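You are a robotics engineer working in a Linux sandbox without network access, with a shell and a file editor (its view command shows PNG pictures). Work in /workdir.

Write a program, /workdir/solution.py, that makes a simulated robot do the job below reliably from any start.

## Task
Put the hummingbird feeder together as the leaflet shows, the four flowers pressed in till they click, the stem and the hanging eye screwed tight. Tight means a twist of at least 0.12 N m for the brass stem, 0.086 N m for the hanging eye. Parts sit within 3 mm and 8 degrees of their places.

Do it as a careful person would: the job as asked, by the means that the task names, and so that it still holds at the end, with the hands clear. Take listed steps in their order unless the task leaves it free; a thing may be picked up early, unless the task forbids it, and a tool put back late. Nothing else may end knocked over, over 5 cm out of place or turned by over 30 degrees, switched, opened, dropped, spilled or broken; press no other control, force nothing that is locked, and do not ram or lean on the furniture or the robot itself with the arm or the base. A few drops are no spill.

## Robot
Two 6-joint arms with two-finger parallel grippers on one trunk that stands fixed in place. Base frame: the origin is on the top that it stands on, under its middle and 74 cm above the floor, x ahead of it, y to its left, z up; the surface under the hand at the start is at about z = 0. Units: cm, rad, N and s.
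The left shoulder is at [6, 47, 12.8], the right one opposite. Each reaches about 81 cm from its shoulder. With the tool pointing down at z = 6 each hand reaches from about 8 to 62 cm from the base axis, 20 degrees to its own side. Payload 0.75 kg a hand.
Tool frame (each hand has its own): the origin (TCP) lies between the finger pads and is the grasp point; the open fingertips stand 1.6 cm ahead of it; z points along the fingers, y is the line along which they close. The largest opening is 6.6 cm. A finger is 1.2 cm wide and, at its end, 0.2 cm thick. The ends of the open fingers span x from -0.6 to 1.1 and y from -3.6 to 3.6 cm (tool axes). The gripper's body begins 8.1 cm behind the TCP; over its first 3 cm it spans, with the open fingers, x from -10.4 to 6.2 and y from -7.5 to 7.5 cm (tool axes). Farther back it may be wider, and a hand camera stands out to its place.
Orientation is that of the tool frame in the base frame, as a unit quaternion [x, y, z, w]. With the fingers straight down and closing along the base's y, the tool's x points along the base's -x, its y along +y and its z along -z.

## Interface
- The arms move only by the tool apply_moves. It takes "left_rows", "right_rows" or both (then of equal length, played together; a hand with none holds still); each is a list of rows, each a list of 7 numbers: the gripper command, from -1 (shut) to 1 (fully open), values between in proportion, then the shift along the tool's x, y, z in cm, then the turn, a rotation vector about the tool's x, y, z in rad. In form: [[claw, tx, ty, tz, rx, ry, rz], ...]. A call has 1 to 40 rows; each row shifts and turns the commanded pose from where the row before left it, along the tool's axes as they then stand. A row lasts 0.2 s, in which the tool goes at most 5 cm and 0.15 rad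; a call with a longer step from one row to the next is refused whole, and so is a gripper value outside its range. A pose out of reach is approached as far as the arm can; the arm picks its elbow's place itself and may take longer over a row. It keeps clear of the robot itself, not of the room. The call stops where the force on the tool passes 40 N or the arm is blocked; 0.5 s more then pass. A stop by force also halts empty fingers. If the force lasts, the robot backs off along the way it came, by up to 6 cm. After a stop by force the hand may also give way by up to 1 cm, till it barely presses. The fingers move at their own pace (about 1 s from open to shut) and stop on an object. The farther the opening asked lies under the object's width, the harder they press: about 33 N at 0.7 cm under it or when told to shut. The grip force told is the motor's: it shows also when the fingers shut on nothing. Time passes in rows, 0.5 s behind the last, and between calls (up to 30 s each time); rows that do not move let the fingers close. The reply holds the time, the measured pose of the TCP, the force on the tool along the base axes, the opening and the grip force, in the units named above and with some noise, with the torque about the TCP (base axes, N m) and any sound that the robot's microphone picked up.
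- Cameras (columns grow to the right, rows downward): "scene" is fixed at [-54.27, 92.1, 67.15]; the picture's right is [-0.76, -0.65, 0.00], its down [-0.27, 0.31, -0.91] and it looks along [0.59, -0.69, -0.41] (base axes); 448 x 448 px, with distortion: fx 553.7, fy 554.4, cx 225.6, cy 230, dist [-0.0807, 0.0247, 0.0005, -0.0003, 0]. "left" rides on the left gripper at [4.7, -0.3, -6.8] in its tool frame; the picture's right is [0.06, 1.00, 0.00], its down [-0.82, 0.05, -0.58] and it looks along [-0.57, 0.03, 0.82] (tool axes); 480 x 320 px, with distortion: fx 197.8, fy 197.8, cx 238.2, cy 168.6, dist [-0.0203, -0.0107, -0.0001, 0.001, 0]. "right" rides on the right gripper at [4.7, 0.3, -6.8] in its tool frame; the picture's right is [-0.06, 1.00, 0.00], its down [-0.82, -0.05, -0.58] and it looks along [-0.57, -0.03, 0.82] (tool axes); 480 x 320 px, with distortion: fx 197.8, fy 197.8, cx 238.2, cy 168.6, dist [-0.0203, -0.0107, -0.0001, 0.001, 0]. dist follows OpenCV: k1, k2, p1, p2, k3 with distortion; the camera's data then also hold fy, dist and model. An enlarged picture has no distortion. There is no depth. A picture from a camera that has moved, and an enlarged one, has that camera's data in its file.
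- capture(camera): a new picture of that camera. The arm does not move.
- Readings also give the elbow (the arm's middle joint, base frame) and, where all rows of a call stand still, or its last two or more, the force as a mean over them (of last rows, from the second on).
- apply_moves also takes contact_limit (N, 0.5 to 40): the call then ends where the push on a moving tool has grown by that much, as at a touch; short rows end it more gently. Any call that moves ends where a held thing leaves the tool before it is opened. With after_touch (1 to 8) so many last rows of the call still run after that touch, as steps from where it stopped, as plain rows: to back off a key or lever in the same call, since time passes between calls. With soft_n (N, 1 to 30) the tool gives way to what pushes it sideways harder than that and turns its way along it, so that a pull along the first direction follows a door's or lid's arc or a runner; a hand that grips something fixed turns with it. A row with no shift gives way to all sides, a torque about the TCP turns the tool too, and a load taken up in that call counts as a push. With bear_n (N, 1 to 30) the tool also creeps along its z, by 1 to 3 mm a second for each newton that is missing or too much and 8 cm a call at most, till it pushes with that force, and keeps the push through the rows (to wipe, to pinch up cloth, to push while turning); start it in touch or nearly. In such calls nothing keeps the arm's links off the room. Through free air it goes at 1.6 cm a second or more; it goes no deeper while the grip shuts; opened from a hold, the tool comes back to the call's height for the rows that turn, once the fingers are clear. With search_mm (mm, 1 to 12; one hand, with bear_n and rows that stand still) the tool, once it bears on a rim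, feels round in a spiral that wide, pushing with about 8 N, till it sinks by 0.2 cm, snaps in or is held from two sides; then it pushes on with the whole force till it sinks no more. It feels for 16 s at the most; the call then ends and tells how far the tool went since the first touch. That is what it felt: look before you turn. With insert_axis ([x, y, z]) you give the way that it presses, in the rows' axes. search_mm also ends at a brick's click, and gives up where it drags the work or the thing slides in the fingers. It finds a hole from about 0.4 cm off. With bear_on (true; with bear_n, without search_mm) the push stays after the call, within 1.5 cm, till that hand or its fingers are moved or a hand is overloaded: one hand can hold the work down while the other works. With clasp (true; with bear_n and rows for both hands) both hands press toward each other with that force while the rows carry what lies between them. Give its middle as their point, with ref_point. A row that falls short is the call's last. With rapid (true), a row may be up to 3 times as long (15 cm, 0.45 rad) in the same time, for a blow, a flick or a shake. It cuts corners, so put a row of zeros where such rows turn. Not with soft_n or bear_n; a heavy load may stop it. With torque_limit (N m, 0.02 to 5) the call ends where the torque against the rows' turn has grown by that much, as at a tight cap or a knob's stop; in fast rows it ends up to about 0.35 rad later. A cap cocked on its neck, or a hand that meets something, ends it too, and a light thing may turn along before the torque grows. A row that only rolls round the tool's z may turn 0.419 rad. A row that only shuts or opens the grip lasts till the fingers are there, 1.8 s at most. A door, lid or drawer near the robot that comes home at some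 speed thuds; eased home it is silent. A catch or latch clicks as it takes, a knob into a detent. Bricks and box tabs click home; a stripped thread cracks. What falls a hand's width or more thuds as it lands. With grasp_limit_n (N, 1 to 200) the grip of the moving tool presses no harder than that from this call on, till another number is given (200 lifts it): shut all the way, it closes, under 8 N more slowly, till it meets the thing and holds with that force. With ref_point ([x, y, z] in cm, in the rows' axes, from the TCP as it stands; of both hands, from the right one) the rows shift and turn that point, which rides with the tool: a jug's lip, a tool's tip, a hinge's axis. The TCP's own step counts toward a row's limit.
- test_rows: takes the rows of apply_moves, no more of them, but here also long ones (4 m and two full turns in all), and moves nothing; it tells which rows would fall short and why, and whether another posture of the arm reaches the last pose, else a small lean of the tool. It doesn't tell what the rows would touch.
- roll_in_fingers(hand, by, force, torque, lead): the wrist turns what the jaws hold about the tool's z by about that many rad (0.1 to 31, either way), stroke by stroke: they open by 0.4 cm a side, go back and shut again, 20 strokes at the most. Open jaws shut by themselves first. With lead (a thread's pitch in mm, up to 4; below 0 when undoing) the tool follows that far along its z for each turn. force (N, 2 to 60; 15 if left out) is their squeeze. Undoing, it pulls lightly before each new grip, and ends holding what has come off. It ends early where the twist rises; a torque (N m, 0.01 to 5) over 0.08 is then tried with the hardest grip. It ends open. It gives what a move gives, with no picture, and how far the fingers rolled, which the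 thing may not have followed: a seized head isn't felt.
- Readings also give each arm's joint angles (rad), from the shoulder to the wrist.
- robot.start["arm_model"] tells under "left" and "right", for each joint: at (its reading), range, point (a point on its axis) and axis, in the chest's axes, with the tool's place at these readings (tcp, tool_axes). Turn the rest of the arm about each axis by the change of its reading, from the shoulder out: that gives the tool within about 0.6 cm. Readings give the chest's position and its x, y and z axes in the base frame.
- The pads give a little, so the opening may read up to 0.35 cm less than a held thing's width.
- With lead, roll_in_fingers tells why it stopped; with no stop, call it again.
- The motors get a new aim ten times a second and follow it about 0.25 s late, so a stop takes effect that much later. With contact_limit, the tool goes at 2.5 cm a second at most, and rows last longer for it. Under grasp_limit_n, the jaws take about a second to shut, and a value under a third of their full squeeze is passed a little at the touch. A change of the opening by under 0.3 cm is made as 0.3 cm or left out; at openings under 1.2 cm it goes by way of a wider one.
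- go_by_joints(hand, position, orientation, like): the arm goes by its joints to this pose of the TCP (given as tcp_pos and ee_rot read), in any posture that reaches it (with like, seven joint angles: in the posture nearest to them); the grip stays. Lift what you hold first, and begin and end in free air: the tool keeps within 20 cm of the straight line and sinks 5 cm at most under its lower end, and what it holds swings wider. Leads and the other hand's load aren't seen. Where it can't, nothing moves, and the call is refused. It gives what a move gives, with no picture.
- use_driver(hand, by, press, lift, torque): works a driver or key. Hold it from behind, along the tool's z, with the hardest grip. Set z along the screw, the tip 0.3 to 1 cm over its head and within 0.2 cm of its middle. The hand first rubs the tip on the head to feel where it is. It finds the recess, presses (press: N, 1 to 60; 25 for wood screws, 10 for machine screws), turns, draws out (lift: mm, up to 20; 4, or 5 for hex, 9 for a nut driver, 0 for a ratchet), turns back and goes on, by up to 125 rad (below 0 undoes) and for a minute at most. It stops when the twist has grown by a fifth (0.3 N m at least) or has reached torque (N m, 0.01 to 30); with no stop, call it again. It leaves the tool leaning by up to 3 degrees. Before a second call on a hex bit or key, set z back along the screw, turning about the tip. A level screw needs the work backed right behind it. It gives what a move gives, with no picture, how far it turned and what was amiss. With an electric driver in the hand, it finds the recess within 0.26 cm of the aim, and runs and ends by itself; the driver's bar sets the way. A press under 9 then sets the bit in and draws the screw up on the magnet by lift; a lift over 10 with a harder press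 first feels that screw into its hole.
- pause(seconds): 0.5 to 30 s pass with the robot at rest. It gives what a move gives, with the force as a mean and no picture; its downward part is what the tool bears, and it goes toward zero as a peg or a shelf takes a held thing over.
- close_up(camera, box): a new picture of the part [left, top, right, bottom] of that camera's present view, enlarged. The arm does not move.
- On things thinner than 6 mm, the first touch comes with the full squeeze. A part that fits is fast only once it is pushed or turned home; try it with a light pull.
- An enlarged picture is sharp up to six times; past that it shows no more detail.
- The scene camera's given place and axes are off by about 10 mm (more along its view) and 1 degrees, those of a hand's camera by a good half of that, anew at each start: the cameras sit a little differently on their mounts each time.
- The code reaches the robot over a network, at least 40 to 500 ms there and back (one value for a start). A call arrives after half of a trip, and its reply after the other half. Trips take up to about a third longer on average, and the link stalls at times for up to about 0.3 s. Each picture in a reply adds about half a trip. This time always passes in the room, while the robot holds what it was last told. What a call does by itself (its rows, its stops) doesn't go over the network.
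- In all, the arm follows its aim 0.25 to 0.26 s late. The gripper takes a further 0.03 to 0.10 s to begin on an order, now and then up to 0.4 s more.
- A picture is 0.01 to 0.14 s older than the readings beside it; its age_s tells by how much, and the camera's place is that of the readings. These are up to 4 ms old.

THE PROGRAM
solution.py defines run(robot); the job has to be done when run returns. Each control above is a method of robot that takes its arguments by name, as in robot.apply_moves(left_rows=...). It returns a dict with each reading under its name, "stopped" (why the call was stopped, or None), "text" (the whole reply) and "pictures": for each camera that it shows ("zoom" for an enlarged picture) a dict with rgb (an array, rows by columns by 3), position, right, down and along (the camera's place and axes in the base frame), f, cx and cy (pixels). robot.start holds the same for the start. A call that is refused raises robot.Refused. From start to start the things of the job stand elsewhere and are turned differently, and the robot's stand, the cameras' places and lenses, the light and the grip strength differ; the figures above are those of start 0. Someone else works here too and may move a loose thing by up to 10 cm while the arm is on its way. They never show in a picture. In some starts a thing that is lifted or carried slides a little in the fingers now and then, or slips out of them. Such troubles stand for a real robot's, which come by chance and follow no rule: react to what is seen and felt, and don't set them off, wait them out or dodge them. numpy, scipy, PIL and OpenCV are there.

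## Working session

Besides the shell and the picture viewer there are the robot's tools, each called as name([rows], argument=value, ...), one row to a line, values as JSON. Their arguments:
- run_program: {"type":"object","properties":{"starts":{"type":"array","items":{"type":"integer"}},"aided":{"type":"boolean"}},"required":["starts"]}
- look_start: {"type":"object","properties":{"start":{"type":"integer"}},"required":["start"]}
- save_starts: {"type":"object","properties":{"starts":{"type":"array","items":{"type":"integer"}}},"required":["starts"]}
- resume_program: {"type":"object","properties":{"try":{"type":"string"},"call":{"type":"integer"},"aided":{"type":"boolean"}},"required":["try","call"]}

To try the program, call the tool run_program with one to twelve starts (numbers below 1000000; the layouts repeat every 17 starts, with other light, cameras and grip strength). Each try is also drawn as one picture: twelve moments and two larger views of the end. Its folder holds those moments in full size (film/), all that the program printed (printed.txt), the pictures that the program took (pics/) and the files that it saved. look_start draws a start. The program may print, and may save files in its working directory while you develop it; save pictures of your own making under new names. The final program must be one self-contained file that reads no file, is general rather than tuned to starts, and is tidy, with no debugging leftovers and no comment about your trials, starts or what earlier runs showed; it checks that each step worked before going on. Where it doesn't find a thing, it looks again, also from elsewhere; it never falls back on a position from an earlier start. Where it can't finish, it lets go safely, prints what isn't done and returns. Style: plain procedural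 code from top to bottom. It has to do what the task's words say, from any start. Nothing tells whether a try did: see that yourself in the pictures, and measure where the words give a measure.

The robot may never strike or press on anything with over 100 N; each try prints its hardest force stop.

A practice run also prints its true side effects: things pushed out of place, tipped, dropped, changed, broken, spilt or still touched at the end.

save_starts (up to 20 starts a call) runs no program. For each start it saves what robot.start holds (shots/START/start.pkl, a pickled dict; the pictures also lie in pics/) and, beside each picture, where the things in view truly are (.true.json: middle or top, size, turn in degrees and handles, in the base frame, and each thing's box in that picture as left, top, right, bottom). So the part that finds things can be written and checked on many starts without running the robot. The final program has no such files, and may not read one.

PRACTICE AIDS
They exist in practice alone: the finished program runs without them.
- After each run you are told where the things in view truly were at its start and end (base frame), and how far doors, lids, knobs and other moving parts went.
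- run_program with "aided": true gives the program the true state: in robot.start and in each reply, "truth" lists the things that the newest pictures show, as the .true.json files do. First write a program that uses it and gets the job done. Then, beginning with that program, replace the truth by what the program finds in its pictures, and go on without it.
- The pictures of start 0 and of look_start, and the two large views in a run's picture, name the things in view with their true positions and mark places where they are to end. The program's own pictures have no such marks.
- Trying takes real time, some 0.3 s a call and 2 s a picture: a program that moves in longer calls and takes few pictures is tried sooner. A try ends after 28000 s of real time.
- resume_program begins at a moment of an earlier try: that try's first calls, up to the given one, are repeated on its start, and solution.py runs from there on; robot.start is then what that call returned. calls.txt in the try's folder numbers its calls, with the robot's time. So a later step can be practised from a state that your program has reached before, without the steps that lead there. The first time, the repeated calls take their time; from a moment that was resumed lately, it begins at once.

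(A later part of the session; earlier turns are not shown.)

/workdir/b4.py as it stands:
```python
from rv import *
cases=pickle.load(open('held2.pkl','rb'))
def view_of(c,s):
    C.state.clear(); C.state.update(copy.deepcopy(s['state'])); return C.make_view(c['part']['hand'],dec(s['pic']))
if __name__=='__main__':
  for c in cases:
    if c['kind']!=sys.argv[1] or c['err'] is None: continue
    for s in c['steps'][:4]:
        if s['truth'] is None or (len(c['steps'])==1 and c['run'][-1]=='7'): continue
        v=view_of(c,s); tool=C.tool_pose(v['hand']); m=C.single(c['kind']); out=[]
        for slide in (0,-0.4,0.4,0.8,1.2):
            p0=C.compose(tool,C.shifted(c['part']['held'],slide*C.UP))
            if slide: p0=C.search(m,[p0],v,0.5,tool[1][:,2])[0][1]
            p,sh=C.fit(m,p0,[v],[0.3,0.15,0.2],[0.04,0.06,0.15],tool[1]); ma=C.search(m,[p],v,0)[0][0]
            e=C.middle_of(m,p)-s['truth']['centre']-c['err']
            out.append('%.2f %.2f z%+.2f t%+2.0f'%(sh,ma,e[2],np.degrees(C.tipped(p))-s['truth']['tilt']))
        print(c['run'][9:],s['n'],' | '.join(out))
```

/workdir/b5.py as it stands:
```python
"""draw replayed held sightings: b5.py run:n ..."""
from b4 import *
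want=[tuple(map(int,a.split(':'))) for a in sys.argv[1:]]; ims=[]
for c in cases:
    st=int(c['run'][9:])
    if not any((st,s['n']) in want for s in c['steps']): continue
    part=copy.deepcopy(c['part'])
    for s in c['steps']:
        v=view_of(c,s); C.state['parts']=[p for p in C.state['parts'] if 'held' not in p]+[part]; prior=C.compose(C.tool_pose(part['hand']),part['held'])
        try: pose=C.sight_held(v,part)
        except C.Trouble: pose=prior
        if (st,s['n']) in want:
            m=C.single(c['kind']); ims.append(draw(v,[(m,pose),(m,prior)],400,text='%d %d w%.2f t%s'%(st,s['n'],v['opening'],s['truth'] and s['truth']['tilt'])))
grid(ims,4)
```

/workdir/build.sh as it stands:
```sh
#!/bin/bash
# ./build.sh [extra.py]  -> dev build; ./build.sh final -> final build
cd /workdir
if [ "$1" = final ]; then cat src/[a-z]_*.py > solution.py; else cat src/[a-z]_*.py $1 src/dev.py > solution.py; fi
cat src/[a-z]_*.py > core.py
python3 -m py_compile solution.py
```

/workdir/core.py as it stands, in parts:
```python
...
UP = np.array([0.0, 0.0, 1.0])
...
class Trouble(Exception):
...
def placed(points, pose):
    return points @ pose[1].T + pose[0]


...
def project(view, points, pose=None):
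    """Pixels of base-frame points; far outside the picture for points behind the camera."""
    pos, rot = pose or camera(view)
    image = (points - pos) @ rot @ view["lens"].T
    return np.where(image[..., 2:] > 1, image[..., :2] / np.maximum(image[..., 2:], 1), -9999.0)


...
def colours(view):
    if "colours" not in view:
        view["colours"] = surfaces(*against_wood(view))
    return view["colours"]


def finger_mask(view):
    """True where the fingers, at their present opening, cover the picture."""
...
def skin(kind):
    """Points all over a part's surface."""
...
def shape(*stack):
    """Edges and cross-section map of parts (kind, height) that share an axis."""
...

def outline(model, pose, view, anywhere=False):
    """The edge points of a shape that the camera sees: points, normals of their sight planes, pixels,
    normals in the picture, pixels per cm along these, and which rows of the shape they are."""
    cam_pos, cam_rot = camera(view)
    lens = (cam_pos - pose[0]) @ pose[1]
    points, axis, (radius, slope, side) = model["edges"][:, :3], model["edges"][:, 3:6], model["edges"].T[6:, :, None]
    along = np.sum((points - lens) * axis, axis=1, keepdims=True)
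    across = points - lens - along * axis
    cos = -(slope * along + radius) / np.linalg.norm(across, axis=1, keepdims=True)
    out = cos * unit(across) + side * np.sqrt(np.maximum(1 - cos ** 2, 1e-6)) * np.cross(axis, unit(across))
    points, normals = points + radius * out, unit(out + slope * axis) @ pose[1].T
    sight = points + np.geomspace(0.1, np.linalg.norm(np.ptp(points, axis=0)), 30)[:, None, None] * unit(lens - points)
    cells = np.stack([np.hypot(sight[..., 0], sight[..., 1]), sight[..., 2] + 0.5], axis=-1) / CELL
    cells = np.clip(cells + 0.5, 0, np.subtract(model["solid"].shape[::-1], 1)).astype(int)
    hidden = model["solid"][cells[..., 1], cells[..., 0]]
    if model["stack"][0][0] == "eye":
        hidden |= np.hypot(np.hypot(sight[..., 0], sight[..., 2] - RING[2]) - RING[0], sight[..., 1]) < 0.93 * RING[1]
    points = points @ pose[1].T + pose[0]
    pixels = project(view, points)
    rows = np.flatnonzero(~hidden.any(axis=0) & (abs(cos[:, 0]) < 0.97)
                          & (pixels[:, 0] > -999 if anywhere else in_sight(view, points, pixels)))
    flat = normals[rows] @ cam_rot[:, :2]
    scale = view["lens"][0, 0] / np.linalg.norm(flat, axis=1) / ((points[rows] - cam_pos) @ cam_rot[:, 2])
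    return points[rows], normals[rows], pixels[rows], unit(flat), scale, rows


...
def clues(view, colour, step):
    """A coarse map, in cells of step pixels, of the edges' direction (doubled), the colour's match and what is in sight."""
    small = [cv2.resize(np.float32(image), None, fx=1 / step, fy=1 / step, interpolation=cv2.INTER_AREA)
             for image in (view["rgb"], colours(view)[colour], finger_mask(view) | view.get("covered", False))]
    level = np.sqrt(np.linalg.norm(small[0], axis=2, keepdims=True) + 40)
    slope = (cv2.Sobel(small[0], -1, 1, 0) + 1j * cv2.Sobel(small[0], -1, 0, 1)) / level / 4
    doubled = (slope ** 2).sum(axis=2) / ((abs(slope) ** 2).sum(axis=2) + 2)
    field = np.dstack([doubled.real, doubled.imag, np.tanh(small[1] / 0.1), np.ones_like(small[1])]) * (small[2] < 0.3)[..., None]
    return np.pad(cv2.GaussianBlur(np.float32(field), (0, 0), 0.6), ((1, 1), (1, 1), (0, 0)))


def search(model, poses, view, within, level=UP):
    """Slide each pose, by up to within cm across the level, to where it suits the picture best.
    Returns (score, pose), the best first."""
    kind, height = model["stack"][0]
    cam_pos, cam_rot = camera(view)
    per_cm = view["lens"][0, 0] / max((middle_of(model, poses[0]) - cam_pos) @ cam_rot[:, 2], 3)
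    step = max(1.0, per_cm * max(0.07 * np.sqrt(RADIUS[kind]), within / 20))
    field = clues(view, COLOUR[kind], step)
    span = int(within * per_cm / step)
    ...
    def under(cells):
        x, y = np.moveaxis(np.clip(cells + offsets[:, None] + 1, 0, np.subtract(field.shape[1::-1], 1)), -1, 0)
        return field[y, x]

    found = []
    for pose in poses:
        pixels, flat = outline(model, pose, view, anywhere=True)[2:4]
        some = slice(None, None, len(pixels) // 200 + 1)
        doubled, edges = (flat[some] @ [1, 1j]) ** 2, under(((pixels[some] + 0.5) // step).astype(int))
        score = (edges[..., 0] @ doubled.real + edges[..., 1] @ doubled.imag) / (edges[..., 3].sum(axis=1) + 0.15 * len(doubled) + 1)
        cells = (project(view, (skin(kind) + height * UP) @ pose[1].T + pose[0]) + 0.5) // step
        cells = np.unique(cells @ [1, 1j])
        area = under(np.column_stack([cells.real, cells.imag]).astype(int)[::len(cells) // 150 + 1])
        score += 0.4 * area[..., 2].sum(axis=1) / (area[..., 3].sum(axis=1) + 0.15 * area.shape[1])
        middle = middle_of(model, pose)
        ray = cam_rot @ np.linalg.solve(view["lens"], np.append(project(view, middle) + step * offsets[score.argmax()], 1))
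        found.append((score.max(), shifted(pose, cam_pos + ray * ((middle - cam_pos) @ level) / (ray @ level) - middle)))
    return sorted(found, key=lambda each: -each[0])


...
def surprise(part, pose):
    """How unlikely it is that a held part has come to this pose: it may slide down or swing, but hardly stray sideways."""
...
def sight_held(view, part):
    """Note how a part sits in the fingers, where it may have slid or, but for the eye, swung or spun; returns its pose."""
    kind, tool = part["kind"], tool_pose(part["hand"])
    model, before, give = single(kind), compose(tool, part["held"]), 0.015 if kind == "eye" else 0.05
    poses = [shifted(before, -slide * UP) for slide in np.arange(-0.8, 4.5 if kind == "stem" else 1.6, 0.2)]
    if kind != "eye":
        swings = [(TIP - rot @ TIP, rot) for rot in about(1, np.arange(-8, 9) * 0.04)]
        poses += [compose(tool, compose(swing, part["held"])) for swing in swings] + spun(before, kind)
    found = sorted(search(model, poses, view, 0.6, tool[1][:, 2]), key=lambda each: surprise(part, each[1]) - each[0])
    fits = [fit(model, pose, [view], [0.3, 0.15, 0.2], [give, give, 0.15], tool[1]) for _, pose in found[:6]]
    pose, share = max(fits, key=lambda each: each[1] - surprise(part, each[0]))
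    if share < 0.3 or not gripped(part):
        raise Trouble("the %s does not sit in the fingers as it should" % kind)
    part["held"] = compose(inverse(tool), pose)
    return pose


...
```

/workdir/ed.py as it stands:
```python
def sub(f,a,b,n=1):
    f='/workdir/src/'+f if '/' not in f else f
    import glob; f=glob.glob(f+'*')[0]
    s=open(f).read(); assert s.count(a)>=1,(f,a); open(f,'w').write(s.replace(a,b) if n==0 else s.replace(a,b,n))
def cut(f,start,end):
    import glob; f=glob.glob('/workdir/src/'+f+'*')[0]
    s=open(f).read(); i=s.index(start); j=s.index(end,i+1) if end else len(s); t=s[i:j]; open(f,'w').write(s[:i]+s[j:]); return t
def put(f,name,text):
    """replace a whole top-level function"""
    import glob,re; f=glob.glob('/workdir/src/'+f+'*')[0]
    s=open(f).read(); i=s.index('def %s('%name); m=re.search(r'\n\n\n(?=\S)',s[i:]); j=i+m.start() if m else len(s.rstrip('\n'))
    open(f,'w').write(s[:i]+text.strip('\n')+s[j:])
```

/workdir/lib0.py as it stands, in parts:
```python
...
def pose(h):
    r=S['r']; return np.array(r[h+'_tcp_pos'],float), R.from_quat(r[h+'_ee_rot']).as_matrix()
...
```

View /workdir/m1.png

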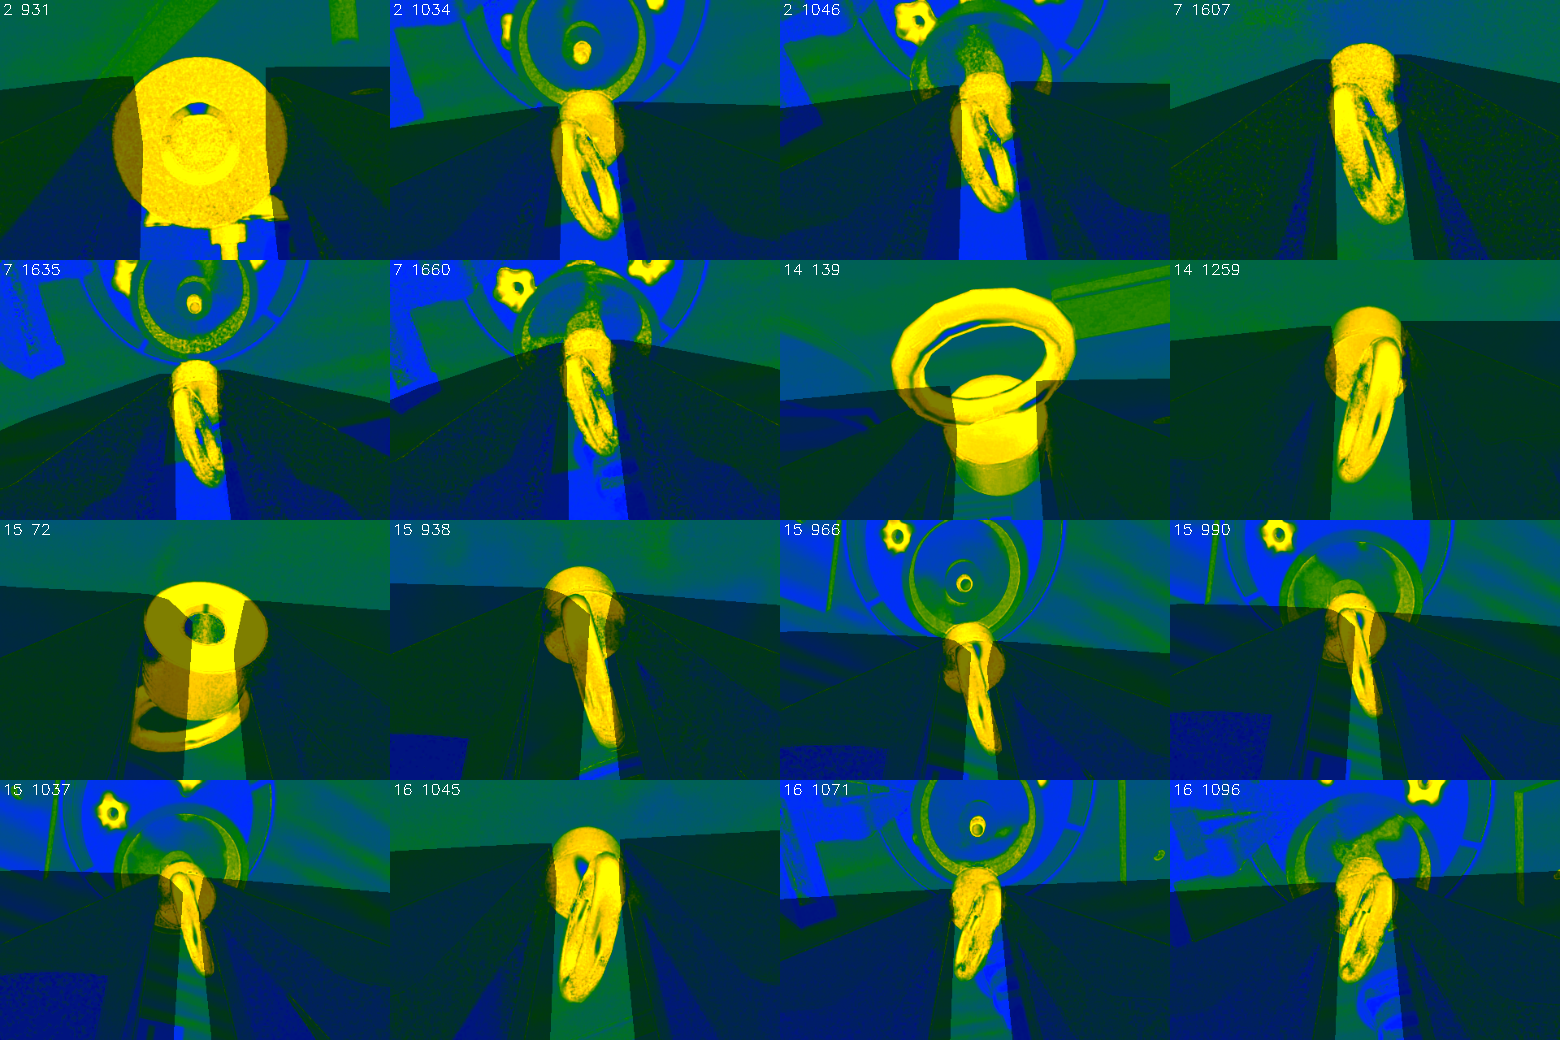

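```bash
cd /workdir; cp -r src src_old_034; python3 - <<'E'
from ed import *
sub('e_','''def search(model,''','''def silhouette(view, points, step):
    """The cells, of step pixels, that a cloud of points covers, and those just round it."""
    cells = np.clip((project(view, points) + 0.5) // step, -60, max(view["rgb"].shape) // step + 60).astype(int)
    corner, mask = cells.min(axis=0) - 4, np.zeros(np.ptp(cells, axis=0) + 9, np.uint8)
    mask[tuple((cells - corner).T)] = 1
    mask = cv2.morphologyEx(mask, cv2.MORPH_CLOSE, np.ones((3, 3)))
    return np.argwhere(mask) + corner, np.argwhere(cv2.dilate(mask, np.ones((5, 5))) > mask) + corner


def search(model,''')
sub('e_','''        cells = (project(view, (skin(kind) + height * UP) @ pose[1].T + pose[0]) + 0.5) // step
        cells = np.unique(cells @ [1, 1j])
        area = under(np.column_stack([cells.real, cells.imag]).astype(int)[::len(cells) // 150 + 1])
        score += 0.4 * area[..., 2].sum(axis=1) / (area[..., 3].sum(axis=1) + 0.15 * area.shape[1])
''','''        area, halo = (under(cells[::len(cells) // 150 + 1]) for cells in silhouette(view, placed(skin(kind) + height * UP, pose), step))
        for cells, worth in ((area, 0.4 * area[..., 2]), (halo, -HALO * np.maximum(halo[..., 2], 0))):
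            score += worth.sum(axis=1) / (cells[..., 3].sum(axis=1) + 0.15 * cells.shape[1])
''')
sub('e_','def outline(','HALO = 0.8\n\n\ndef outline(')
sub('i_','''key=lambda each: each[1] - surprise(part, each[0]))''','''key=lambda each: each[1] + search(model, [each[0]], view, 0)[0][0] - 2 * surprise(part, each[0]))''')
E
./build.sh
(python3 b2.py eye,stem 0 > o1.txt; python3 b2.py eye,stem 0.5 >> o1.txt) & (python3 b2.py flower,moat,dish,cover 0 > o2.txt;  python3 b2.py flower,moat,dish,cover 0.5 >> o2.txt); wait; cat o1.txt o2.txt
```

```text
start2 eye 852 0.34 z+2.93 t-0
start2 eye 970 0.71 z-0.29 t-7
start15 eye 938 0.74 z-0.05 t+1 | 966 0.73 z+0.05 t-2 | 990 0.62 z+0.05 t+1 | 994 0.61 z-0.26 t+1 | 1016 0.65 z-0.26 t+1 | 1037 0.44 z-1.16 t+4 | 1041 0.47 z-2.50 t+4 | 1055 0.59 z-2.21 t+6 | 1059 0.50 z-1.48 t+9 | 1072 0.57 z-2.14 t+8 | 1076 0.53 z-1.66 t+7 | 1100 0.54 z-1.32 t+8
start16 eye 1045 0.51 z+0.02 t+0 | 1071 0.56 z-0.33 t+0 | 1096 0.54 z-0.33 t+2 | 1100 0.52 z-0.46 t+0 | 1130 0.46 z-0.36 t+2
73 z [0.09 1.02 2.2 ] t [0.72 4.23 8.05] share [0.46 0.53 0.7 ]
start0 stem 563 0.69 z-0.16 t+1 | 581 0.71 z-0.29 t-1 | 597 0.71 z-0.33 t-0
start2 eye 852 0.39 z+2.90 t-1
start2 eye 970 0.71 z-0.32 t-7
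start7 stem 497 0.68 z-0.05 t+0 | 520 0.69 z-0.14 t-1 | 530 0.72 z-0.31 t-0
start15 stem 541 0.71 z-0.03 t-0 | 560 0.59 z+0.42 t+0 | 576 0.58 z+0.34 t+0 | 579 0.59 z+0.25 t-0 | 589 0.53 z+0.23 t+1
start15 eye 938 0.74 z-0.05 t+1 | 966 0.71 z-0.23 t-2 | 990 0.62 z-0.16 t+1 | 994 0.64 z-0.08 t+1 | 1016 0.68 z-0.02 t+1 | 1037 0.49 z-0.11 t+4 | 1041 0.54 z-0.01 t+4 | 1055 0.46 z-0.03 t+5 | 1059 0.45 z+0.61 t+8 | 1072 0.53 z-0.46 t+7 | 1076 0.51 z-0.40 t+7 | 1100 0.59 z-0.45 t+7
start16 eye 1045 0.51 z+0.02 t+0 | 1071 0.51 z-0.21 t+0 | 1096 0.54 z-0.29 t+2 | 1100 0.59 z-0.35 t+1 | 1130 0.52 z-0.50 t+3
73 z [0.1  0.35 0.49] t [0.74 3.96 7.17] share [0.47 0.52 0.7 ]
start0 flower 500 0.80 z-0.04 t+0 | 508 0.80 z-0.48 t+0
start2 flower 432 0.65 z-0.08 t-1 | 439 0.64 z-0.26 t-9
83 z [0.05 0.15 0.25] t [0.54 1.54 3.51] share [0.38 0.5  0.76]
start0 flower 459 0.62 z+0.48 t-2
start0 flower 500 0.80 z-0.04 t+0 | 508 0.80 z-0.50 t+0
start2 flower 390 0.55 z+0.48 t-1
start2 flower 432 0.65 z-0.08 t-1 | 439 0.63 z-0.20 t-7
start14 flower 75 0.60 z+0.36 t-5
start15 dish 109 0.41 z+0.38 t+3
83 z [0.05 0.2  0.43] t [0.52 1.59 4.  ] share [0.41 0.52 0.76]
```

```bash
cd /workdir; python3 - <<'E'
from ed import *
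sub('e_','''    small = [cv2.resize(np.float32(image), None, fx=1 / step, fy=1 / step, interpolation=cv2.INTER_AREA)
             for image in (view["rgb"], colours(view)[colour], finger_mask(view) | view.get("covered", False))]
''','''    match = colours(view)[colour]
    small = [cv2.resize(np.float32(image), None, fx=1 / step, fy=1 / step, interpolation=cv2.INTER_AREA)
             for image in (view["rgb"], match, finger_mask(view) & (match < 0.1) | view.get("covered", False))]
''')
E
./build.sh
(python3 b2.py eye,stem 0 > o1.txt; python3 b2.py eye,stem 0.5 >> o1.txt) & (python3 b2.py flower,moat,dish,cover 0 > o2.txt;  python3 b2.py flower,moat,dish,cover 0.5 >> o2.txt); wait; cat o1.txt o2.txt;  python3 b5.py 15:938 15:966 15:990 15:994 15:1016 15:1037 15:1041 15:1055 16:1045 16:1071 16:1096 16:1130
```

```text
start2 eye 852 0.34 z+2.93 t-0
start2 eye 970 0.71 z-0.29 t-7
start15 eye 938 0.71 z+0.07 t+1 | 966 0.76 z+0.08 t-2 | 990 0.63 z+0.07 t+1 | 994 0.66 z+0.11 t+0 | 1016 0.65 z+0.19 t+1 | 1037 0.57 z-0.01 t+3 | 1041 0.52 z-0.09 t+4 | 1055 0.48 z-0.20 t+5 | 1059 0.48 z-0.32 t+7 | 1072 0.51 z-0.35 t+7 | 1076 0.57 z-0.34 t+6 | 1100 0.58 z-0.36 t+7
start16 eye 1045 0.51 z+0.02 t+0 | 1071 0.56 z-0.33 t+0 | 1096 0.56 z-0.34 t+2 | 1100 0.53 z-0.45 t+0 | 1130 0.48 z-0.34 t+2
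73 z [0.08 0.32 0.36] t [0.61 3.78 6.91] share [0.48 0.53 0.7 ]
start0 stem 563 0.69 z-0.16 t+1 | 581 0.71 z-0.29 t-1 | 597 0.71 z-0.33 t-0
start2 eye 852 0.39 z+2.90 t-1
start2 eye 970 0.71 z-0.32 t-7
start7 stem 497 0.68 z-0.05 t+0 | 520 0.69 z-0.14 t-1 | 530 0.72 z-0.31 t-0
start15 eye 72 0.55 z+0.36 t+1
start15 stem 541 0.67 z+0.03 t-0 | 560 0.56 z+0.37 t-0 | 576 0.54 z+0.19 t+1 | 579 0.59 z+0.08 t+1 | 589 0.55 z+0.09 t+1
start15 eye 938 0.71 z+0.07 t+1 | 966 0.77 z+0.14 t-3 | 990 0.59 z+0.16 t+1 | 994 0.67 z+0.02 t+1 | 1016 0.69 z+0.07 t+0 | 1037 0.53 z-0.06 t+3 | 1041 0.53 z-0.02 t+3 | 1055 0.53 z-0.01 t+4 | 1059 0.52 z-0.20 t+7 | 1072 0.53 z-0.25 t+6 | 1076 0.57 z-0.23 t+6 | 1100 0.65 z-0.45 t+6
start16 eye 1005 0.54 z+0.32 t-1
start16 eye 1045 0.51 z+0.02 t+0 | 1071 0.51 z-0.21 t+0 | 1096 0.54 z-0.29 t+2 | 1100 0.55 z-0.46 t+0 | 1130 0.44 z-0.44 t+2
73 z [0.09 0.32 0.45] t [0.72 3.63 6.28] share [0.51 0.53 0.69]
start0 flower 500 0.80 z-0.04 t+0 | 508 0.80 z-0.48 t+0
start2 flower 432 0.65 z-0.08 t-1 | 439 0.64 z-0.26 t-9
83 z [0.05 0.15 0.25] t [0.52 1.5  3.51] share [0.38 0.5  0.76]
start0 flower 459 0.56 z+0.47 t-0
start0 flower 500 0.80 z-0.04 t+0 | 508 0.80 z-0.50 t+0
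start2 flower 390 0.62 z+0.54 t-2
start2 flower 432 0.65 z-0.08 t-1 | 439 0.63 z-0.20 t-7
start14 flower 75 0.60 z+0.43 t-7
start15 dish 109X 0.22 z+0.51 t+2
83 z [0.05 0.2  0.49] t [0.52 1.6  4.  ] share [0.41 0.52 0.76]
```

View /workdir/m1.png

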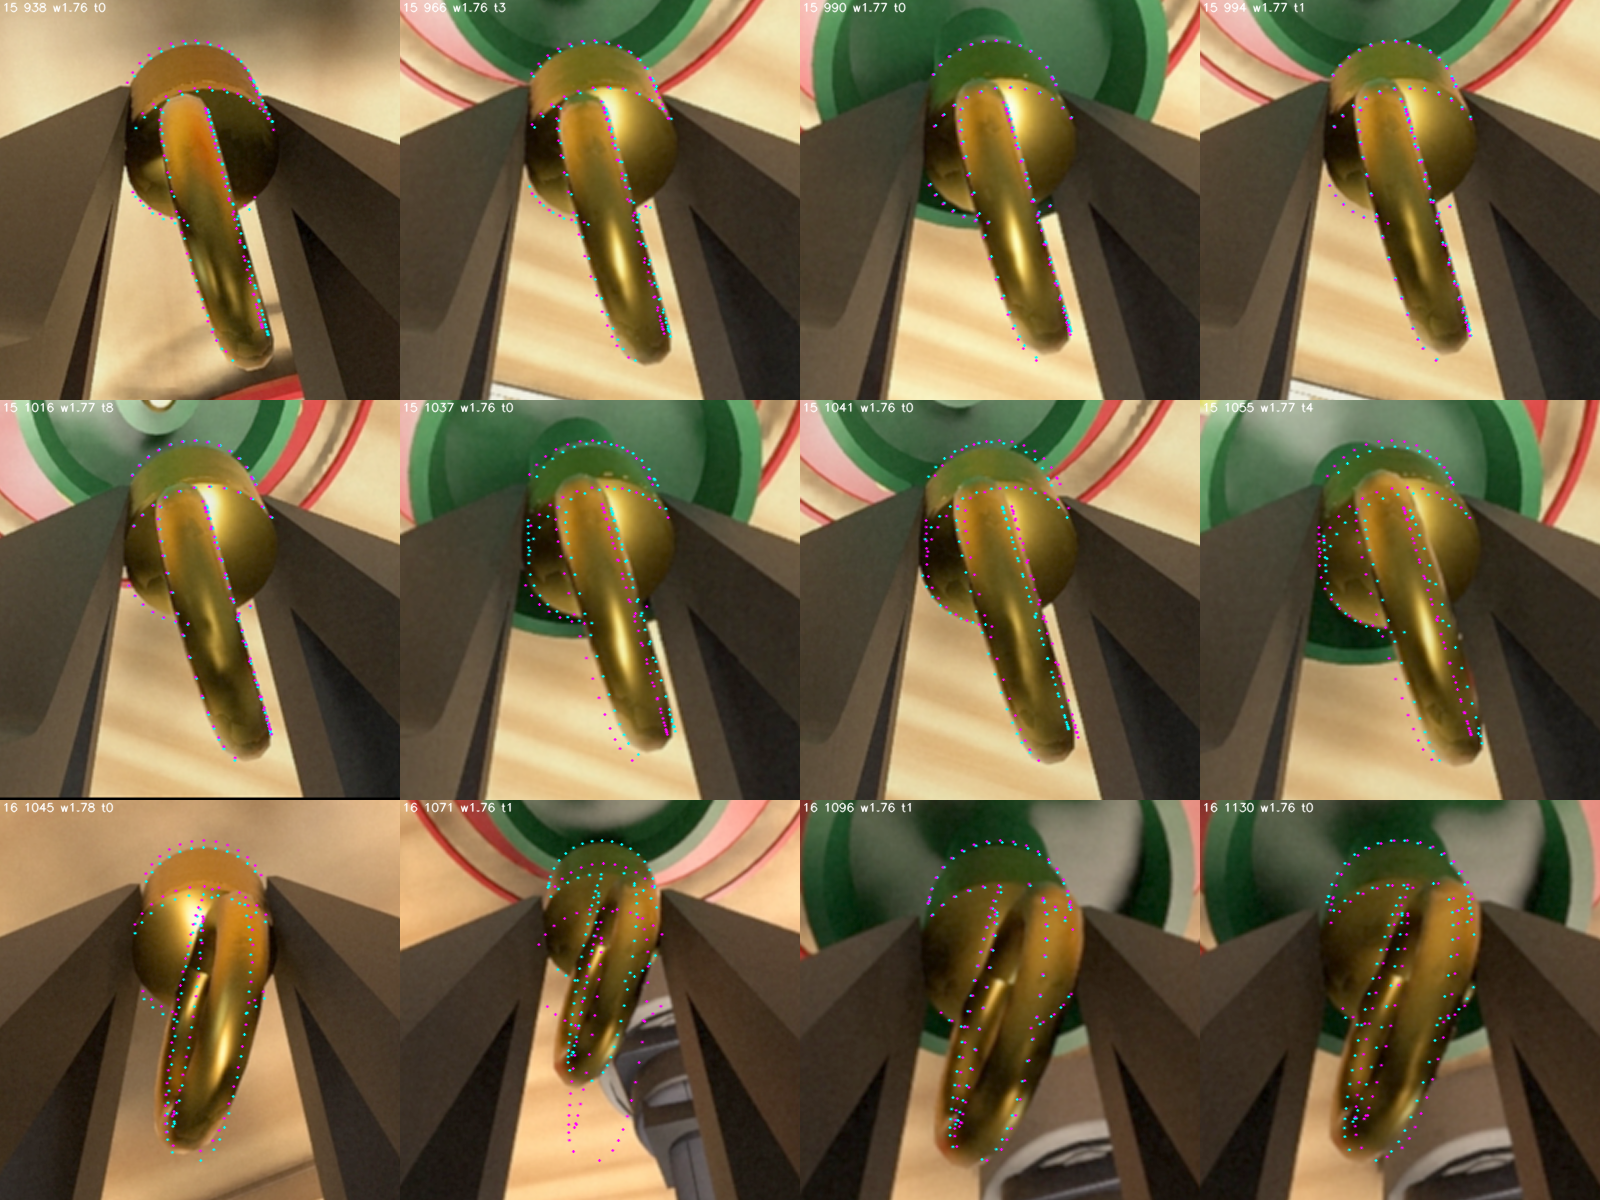

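```bash
cd /workdir && wc -l src/* && cat build.sh && cat ed.py && cat src/a_head.py src/b_arm.py
```

```text
   85 src/a_head.py
  227 src/b_arm.py
  169 src/c_pictures.py
  108 src/d_shapes.py
   82 src/dev.py
  145 src/e_fitting.py
  136 src/f_calibration.py
  194 src/g_finding.py
  146 src/h_room.py
  267 src/i_handling.py
  376 src/j_assembly.py
  107 src/z_run.py
 2042 total
#!/bin/bash
# ./build.sh [extra.py]  -> dev build; ./build.sh final -> final build
cd /workdir
if [ "$1" = final ]; then cat src/[a-z]_*.py > solution.py; else cat src/[a-z]_*.py $1 src/dev.py > solution.py; fi
cat src/[a-z]_*.py > core.py
python3 -m py_compile solution.py
def sub(f,a,b,n=1):
    f='/workdir/src/'+f if '/' not in f else f
    import glob; f=glob.glob(f+'*')[0]
    s=open(f).read(); assert s.count(a)>=1,(f,a); open(f,'w').write(s.replace(a,b) if n==0 else s.replace(a,b,n))
def cut(f,start,end):
    import glob; f=glob.glob('/workdir/src/'+f+'*')[0]
    s=open(f).read(); i=s.index(start); j=s.index(end,i+1) if end else len(s); t=s[i:j]; open(f,'w').write(s[:i]+s[j:]); return t
def put(f,name,text):
    """replace a whole top-level function"""
    import glob,re; f=glob.glob('/workdir/src/'+f+'*')[0]
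    s=open(f).read(); i=s.index('def %s('%name); m=re.search(r'\n\n\n(?=\S)',s[i:]); j=i+m.start() if m else len(s.rstrip('\n'))
    open(f,'w').write(s[:i]+text.strip('\n')+s[j:])
"""Put the hummingbird feeder together: dish, cover, four flowers, stem, moat, eye.

Lengths are in cm. A pose is a pair (position, rotation matrix) in the base frame; a part's
frame has its origin in the middle of its foot and z along its axis.
"""
from collections import namedtuple
from functools import cache, partial

import cv2
import numpy as np
from scipy.linalg import block_diag
from scipy.ndimage import distance_transform_edt, map_coordinates
from scipy.optimize import least_squares
from scipy.spatial import KDTree
from scipy.spatial.transform import Rotation

HANDS = ("left", "right")
OTHER = {"left": "right", "right": "left"}
SIDE = {"left": 1.0, "right": -1.0}
UP = np.array([0.0, 0.0, 1.0])
state = {}


class Trouble(Exception):
    """A step did not work."""


def unit(v):
    return v / np.linalg.norm(v, axis=-1, keepdims=True)


def turn(vector):
    """Rotation matrix (or matrices) of a rotation vector."""
    return Rotation.from_rotvec(vector).as_matrix()


def about(axis, angle):
    return turn(np.multiply.outer(angle, np.eye(3)[axis]))


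def turn_between(rot_a, rot_b):
    """Rotation vector, in the base frame, that takes rot_a to rot_b."""
    return Rotation.from_matrix(rot_b @ rot_a.T).as_rotvec()


def compose(a, b):
    return a[0] + a[1] @ b[0], a[1] @ b[1]


def inverse(a):
    return -a[1].T @ a[0], a[1].T


def placed(points, pose):
    return points @ pose[1].T + pose[0]


def heading(yaw):
    return about(2, yaw)[..., 0]


def bearing(way):
    return np.arctan2(way[..., 1], way[..., 0])


def wrapped(angle):
    return (angle + np.pi) % (2 * np.pi) - np.pi


def shifted(pose, by):
    return pose[0] + by, pose[1]


def tipped(pose):
    return np.arccos(np.clip(pose[1][2, 2], -1, 1))


def pointing_down(yaw, lean=(0.0, 0.0)):
    """Tool rotation with the camera facing `yaw` and the fingers leaning toward `lean` (rad)."""
    return turn([lean[1], -lean[0], 0.0]) @ tilted(yaw, 0.0)


def tilted(yaw, tilt):
    """Tool rotation (or many) with the camera facing `yaw` and the fingers leaning that way by `tilt`."""
    return about(2, yaw) @ about(1, np.pi - tilt)


# ---------------------------------------------------------------- arms

UPPER_ARM, UPPER_ARM_BEND, FOREARM, WRIST_TO_TCP = 30.594, 0.1974, 30.0, 19.97
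JOINT_LOW = np.array([-3.0, -1.75, 0.15, -2.0, 0.3, -2.95])
JOINT_HIGH = np.array([3.0, 1.18, 3.0, 2.0, 2.16, 2.95])
FULL_OPENING = 6.6
SHOULDER_SAG = 0.0008  # rad for each cm of reach
SHOULDER_GIVE = 0.001  # rad for each N
JOG = np.array([0.008, 0, -0.014, -0.02, 0.022, 0.02])  # frees the joints and hardly moves the TCP


def forward(hand, q):
    """TCP position, tool rotation and elbow position at joint angles q (one set or many)."""
    waist = about(2, q[..., 0])
    elbow = state["shoulder"][hand] + UPPER_ARM * (waist @ about(1, q[..., 1] + UPPER_ARM_BEND))[..., 2]
    forearm = waist @ about(1, q[..., 1] + q[..., 2])
    rot = forearm @ about(2, q[..., 3]) @ about(1, q[..., 4]) @ about(2, q[..., 5])
    return elbow + FOREARM * forearm[..., 2] + WRIST_TO_TCP * rot[..., 2], rot, elbow


def joints_for(hand, pos, rot):
    """Joint readings that truly put the tool at this pose (or these poses); nan if out of reach."""
    wrist = pos - WRIST_TO_TCP * rot[..., 2] - state["shoulder"][hand]
    span = np.linalg.norm(wrist, axis=-1)
    waist = np.arctan2(wrist[..., 1], wrist[..., 0])
    slope = np.arccos(wrist[..., 2] / span)
    reach = np.clip(span, 1.0, UPPER_ARM + FOREARM - 1e-6)
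    upper = slope - np.arccos((reach ** 2 + UPPER_ARM ** 2 - FOREARM ** 2) / (2 * reach * UPPER_ARM))
    lower = slope + np.arccos((reach ** 2 + FOREARM ** 2 - UPPER_ARM ** 2) / (2 * reach * FOREARM))
    m = np.swapaxes(about(2, waist) @ about(1, lower), -1, -2) @ rot
    q = np.stack([waist, upper - UPPER_ARM_BEND, lower - upper + UPPER_ARM_BEND,
                  np.arctan2(m[..., 1, 2], m[..., 0, 2]), np.arccos(np.clip(m[..., 2, 2], -1, 1)),
                  np.arctan2(m[..., 2, 1], -m[..., 2, 0])], axis=-1)
    return np.where((span > reach)[..., None], np.nan, q - state["errors"][hand][:6])


def reachable(hand, q):
    if np.isnan(q).any():
        raise Trouble("a pose is out of the %s arm's reach" % hand)
    return q


def joints(hand):
    """Joint readings, signed so that both arms count alike."""
    flip = -SIDE[hand]
    return np.delete(state["reading"][hand + "_joint angles"], 2) * [flip, 1, 1, flip, 1, flip]


def aimed_joints(hand):
    return joints_for(hand, *state["aim"][hand]) + state["errors"][hand][:6]


def read_pose(hand):
    return np.array(state["reading"][hand + "_tcp_pos"], float), forward(hand, joints(hand))[1]


def corrected(hand, q, tcp):
    """Where the tool truly is: the reading, corrected by the calibrated joint offsets."""
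    pos, rot, _ = forward(hand, q + state["errors"][hand][:6])
    return pos + tcp - forward(hand, q)[0], rot


def tool_pose(hand):
    return corrected(hand, joints(hand), read_pose(hand)[0])


def opening(hand):
    return state["reading"][hand + "_grip_width"]


def reach_of(hand, pos):
    return np.linalg.norm((pos - state["shoulder"][hand])[..., :2], axis=-1)


def push(hand):
    """Downward push in N as the shoulder feels it; the other joints' friction drops out."""
    reading, pos = state["reading"], read_pose(hand)[0]
    torque = np.cross(pos - state["shoulder"][hand], reading[hand + "_wrist_force"])
    torque += 100 * np.array(reading[hand + "_moment"])
    return -torque @ about(2, joints(hand)[0])[:, 1] / reach_of(hand, pos)


def listen(reply):
    state["heard"] += [line for line in reply["text"].splitlines() if line.startswith("heard")]
    return reply


def play(hand, aims, rest=1, **options):
    """Command the tool through a list of poses; returns why it was stopped, if it was."""
    poses, claw = [state["aim"][hand], *aims], 2 * state["claw"][hand] / FULL_OPENING - 1
    poses += poses[-1:] * rest
    rows = [[claw, *(a[1].T @ (b[0] - a[0])), *(a[1].T @ turn_between(a[1], b[1]))] for a, b in zip(poses, poses[1:])]
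    for first in range(0, len(rows), 40):
        batch = np.array(rows[first:first + 40], float).tolist()
        state["reading"] = listen(state["robot"].apply_moves(**{hand + "_rows": batch}, **options))
        state["aim"][hand] = poses[first + len(batch)]
        if state["reading"]["stopped"]:
            state["aim"] = {each: read_pose(each) for each in HANDS}
            return state["reading"]["stopped"]
    return None


def between(start, end, step, swing=0.12):
    """Evenly spaced poses on the straight way from one pose to another."""
    shift, spin = end[0] - start[0], turn_between(start[1], end[1])
    count = int(np.ceil(max(np.linalg.norm(shift) / step, np.linalg.norm(spin) / swing, 1e-6)))
    return [(start[0] + shift * i / count, turn(spin * i / count) @ start[1]) for i in range(1, count + 1)]


def drive(hand, route, rest=1, **options):
    """Command the arm through a list of joint angles."""
    aims = [state["aim"][hand]]
    for pose in zip(*forward(hand, reachable(hand, np.array(route)))[:2]):
        aims += between(aims[-1], pose, 4.0, 0.145)
    stopped = play(hand, aims[1:], rest, **options)
    if stopped:
        raise Trouble("the %s arm was stopped: %s" % (hand, stopped))


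def with_lag(hand, route, lag):
    """Commands for a route: the joints trail them, and the shoulder much more so when it lifts."""
    lag = np.tile(lag, (len(route), 1))
    lifting = np.diff(route[:, 1], prepend=joints(hand)[1]) < 0
    sag = -SHOULDER_SAG * reach_of(hand, forward(hand, route)[0])
    lag[:, 1] = np.where(lifting, np.minimum(lag[:, 1], sag), np.maximum(lag[:, 1], -0.006))
    return route + lag


def straight(hand, start, goal, step=1.5):
    """Joint angles along the straight way between two true poses."""
    return reachable(hand, joints_for(hand, *map(np.array, zip(*between(start, goal, step)))))


def go(hand, goal, step=1.5):
    drive(hand, with_lag(hand, straight(hand, tool_pose(hand), goal, step), aimed_joints(hand) - joints(hand)))


def raised(hand, pose, by):
    """The pose that the shoulder alone lifts this one to."""
    q = reachable(hand, joints_for(hand, *pose)) + state["errors"][hand][:6]
    q[1] -= by / reach_of(hand, pose[0])
    return forward(hand, q)[:2]


def landing(hand, point, height):
    """The pose that the shoulder alone takes the tool to, for a point of it to be at this height."""
    pos, rot = tool_pose(hand)
    shoulder, waist = state["shoulder"][hand], about(2, joints(hand)[0] + state["errors"][hand][0])
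    outward, _, up = (pos + rot @ point - shoulder) @ waist
    swing = turn(waist[:, 1] * (np.arctan2(up, outward) - np.arcsin((height - shoulder[2]) / np.hypot(up, outward))))
    return shoulder + swing @ (pos - shoulder), swing @ rot


def settle(hand, goal, point, within=0.07):
    """Set all joints but the shoulder so that a point of the tool will land on its goal. The joints stick,
    so each try jogs them loose and lets them arrive from the same side."""
    target = goal[0] + goal[1] @ point
    for attempt in range(14):
        pos, rot = landing(hand, point, target[2])
        off = joints_for(hand, *goal) - joints_for(hand, pos, rot)
        off[1] = 0
        if np.linalg.norm(pos + rot @ point - target) < within * (1 + attempt / 10) and abs(off).max() < 0.02:
            return
        if attempt:
            state["trail"][hand] += off / min(attempt, 2)
        aim = joints(hand) + off + state["trail"][hand]
        aim[1] = aimed_joints(hand)[1]
        drive(hand, [aim + JOG, aim + JOG, aim])


def sink(hand, point, height, limit, step=0.15):
    """Lower a point of the tool by the shoulder alone, which keeps it from straying.
    False if the hand bears with limit N before it is at that height."""
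    for _ in range(50):
        pos, rot = tool_pose(hand)
        gap = (pos + rot @ point)[2] - height
        if gap < 0.07 or push(hand) >= limit:
            break
        aim = aimed_joints(hand)
        aim[1] = max(aim[1], joints(hand)[1] - 0.008) + min(step, max(0.7 * gap, 0.1)) / reach_of(hand, pos)
        drive(hand, [aim])
    return gap < 0.07


def set_claw(hand, width, **options):
    state["claw"][hand] = float(np.clip(width, 0, FULL_OPENING))
    play(hand, [], **options)


def roll(hand, angle, point, step=0.4, **options):
    """Roll the wrist about a point of the tool; returns why it was stopped, if it was."""
    pos, rot = state["aim"][hand]
    rots = rot @ about(2, np.linspace(0, angle, int(abs(angle) / step) + 2)[1:])
    stopped = play(hand, [(pos, r) for r in rots], ref_point=list(map(float, point)), **options)
    if not stopped:
        state["aim"][hand] = pos + (rot - rots[-1]) @ point, rots[-1]
    return stopped


def bear(hand, force):
    """Set the shoulder to push down with about this many N; its friction holds it between -5 and 4."""
    aim = aimed_joints(hand)
    aim[1] += np.clip(force - push(hand), -25, 15) * SHOULDER_GIVE
    drive(hand, [aim], rest=0)


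def sweep(hand, q_from, q_to):
    """Joint angles along an arc round the shoulder, with height and reach changing evenly."""
    ends = forward(hand, np.array([q_from, q_to]) + state["errors"][hand][:6])[0] - state["shoulder"][hand]
    angle, reach = np.arctan2(ends[:, 1], ends[:, 0]), np.hypot(ends[:, 0], ends[:, 1])
    length = np.linalg.norm([np.ptp(angle) * reach.max(), np.ptp(reach), np.ptp(ends[:, 2])])
    change = q_to - q_from
    swing = abs(change[[0, 3, 5]]).sum() + abs(change[[1, 2, 4]].sum())
    count = int(max(length / 2.0, swing / 0.09)) + 2
    share = (1 - np.cos(np.linspace(0, np.pi, count + 1))) / 2
    plain = q_from + np.outer(share, change)
    rot = forward(hand, plain + state["errors"][hand][:6])[1]
    angle, reach, height = (np.interp(share, [0, 1], v) for v in (angle, reach, ends[:, 2]))
    pos = np.column_stack([reach * np.cos(angle), reach * np.sin(angle), height]) + state["shoulder"][hand]
    route = joints_for(hand, pos, rot)[1:]
    return route if ((route > JOINT_LOW - 0.05) & (route < JOINT_HIGH + 0.05)).all() else plain[1:]


def follow(hand, route):
    drive(hand, with_lag(hand, route, np.zeros(6)), rest=2)
```

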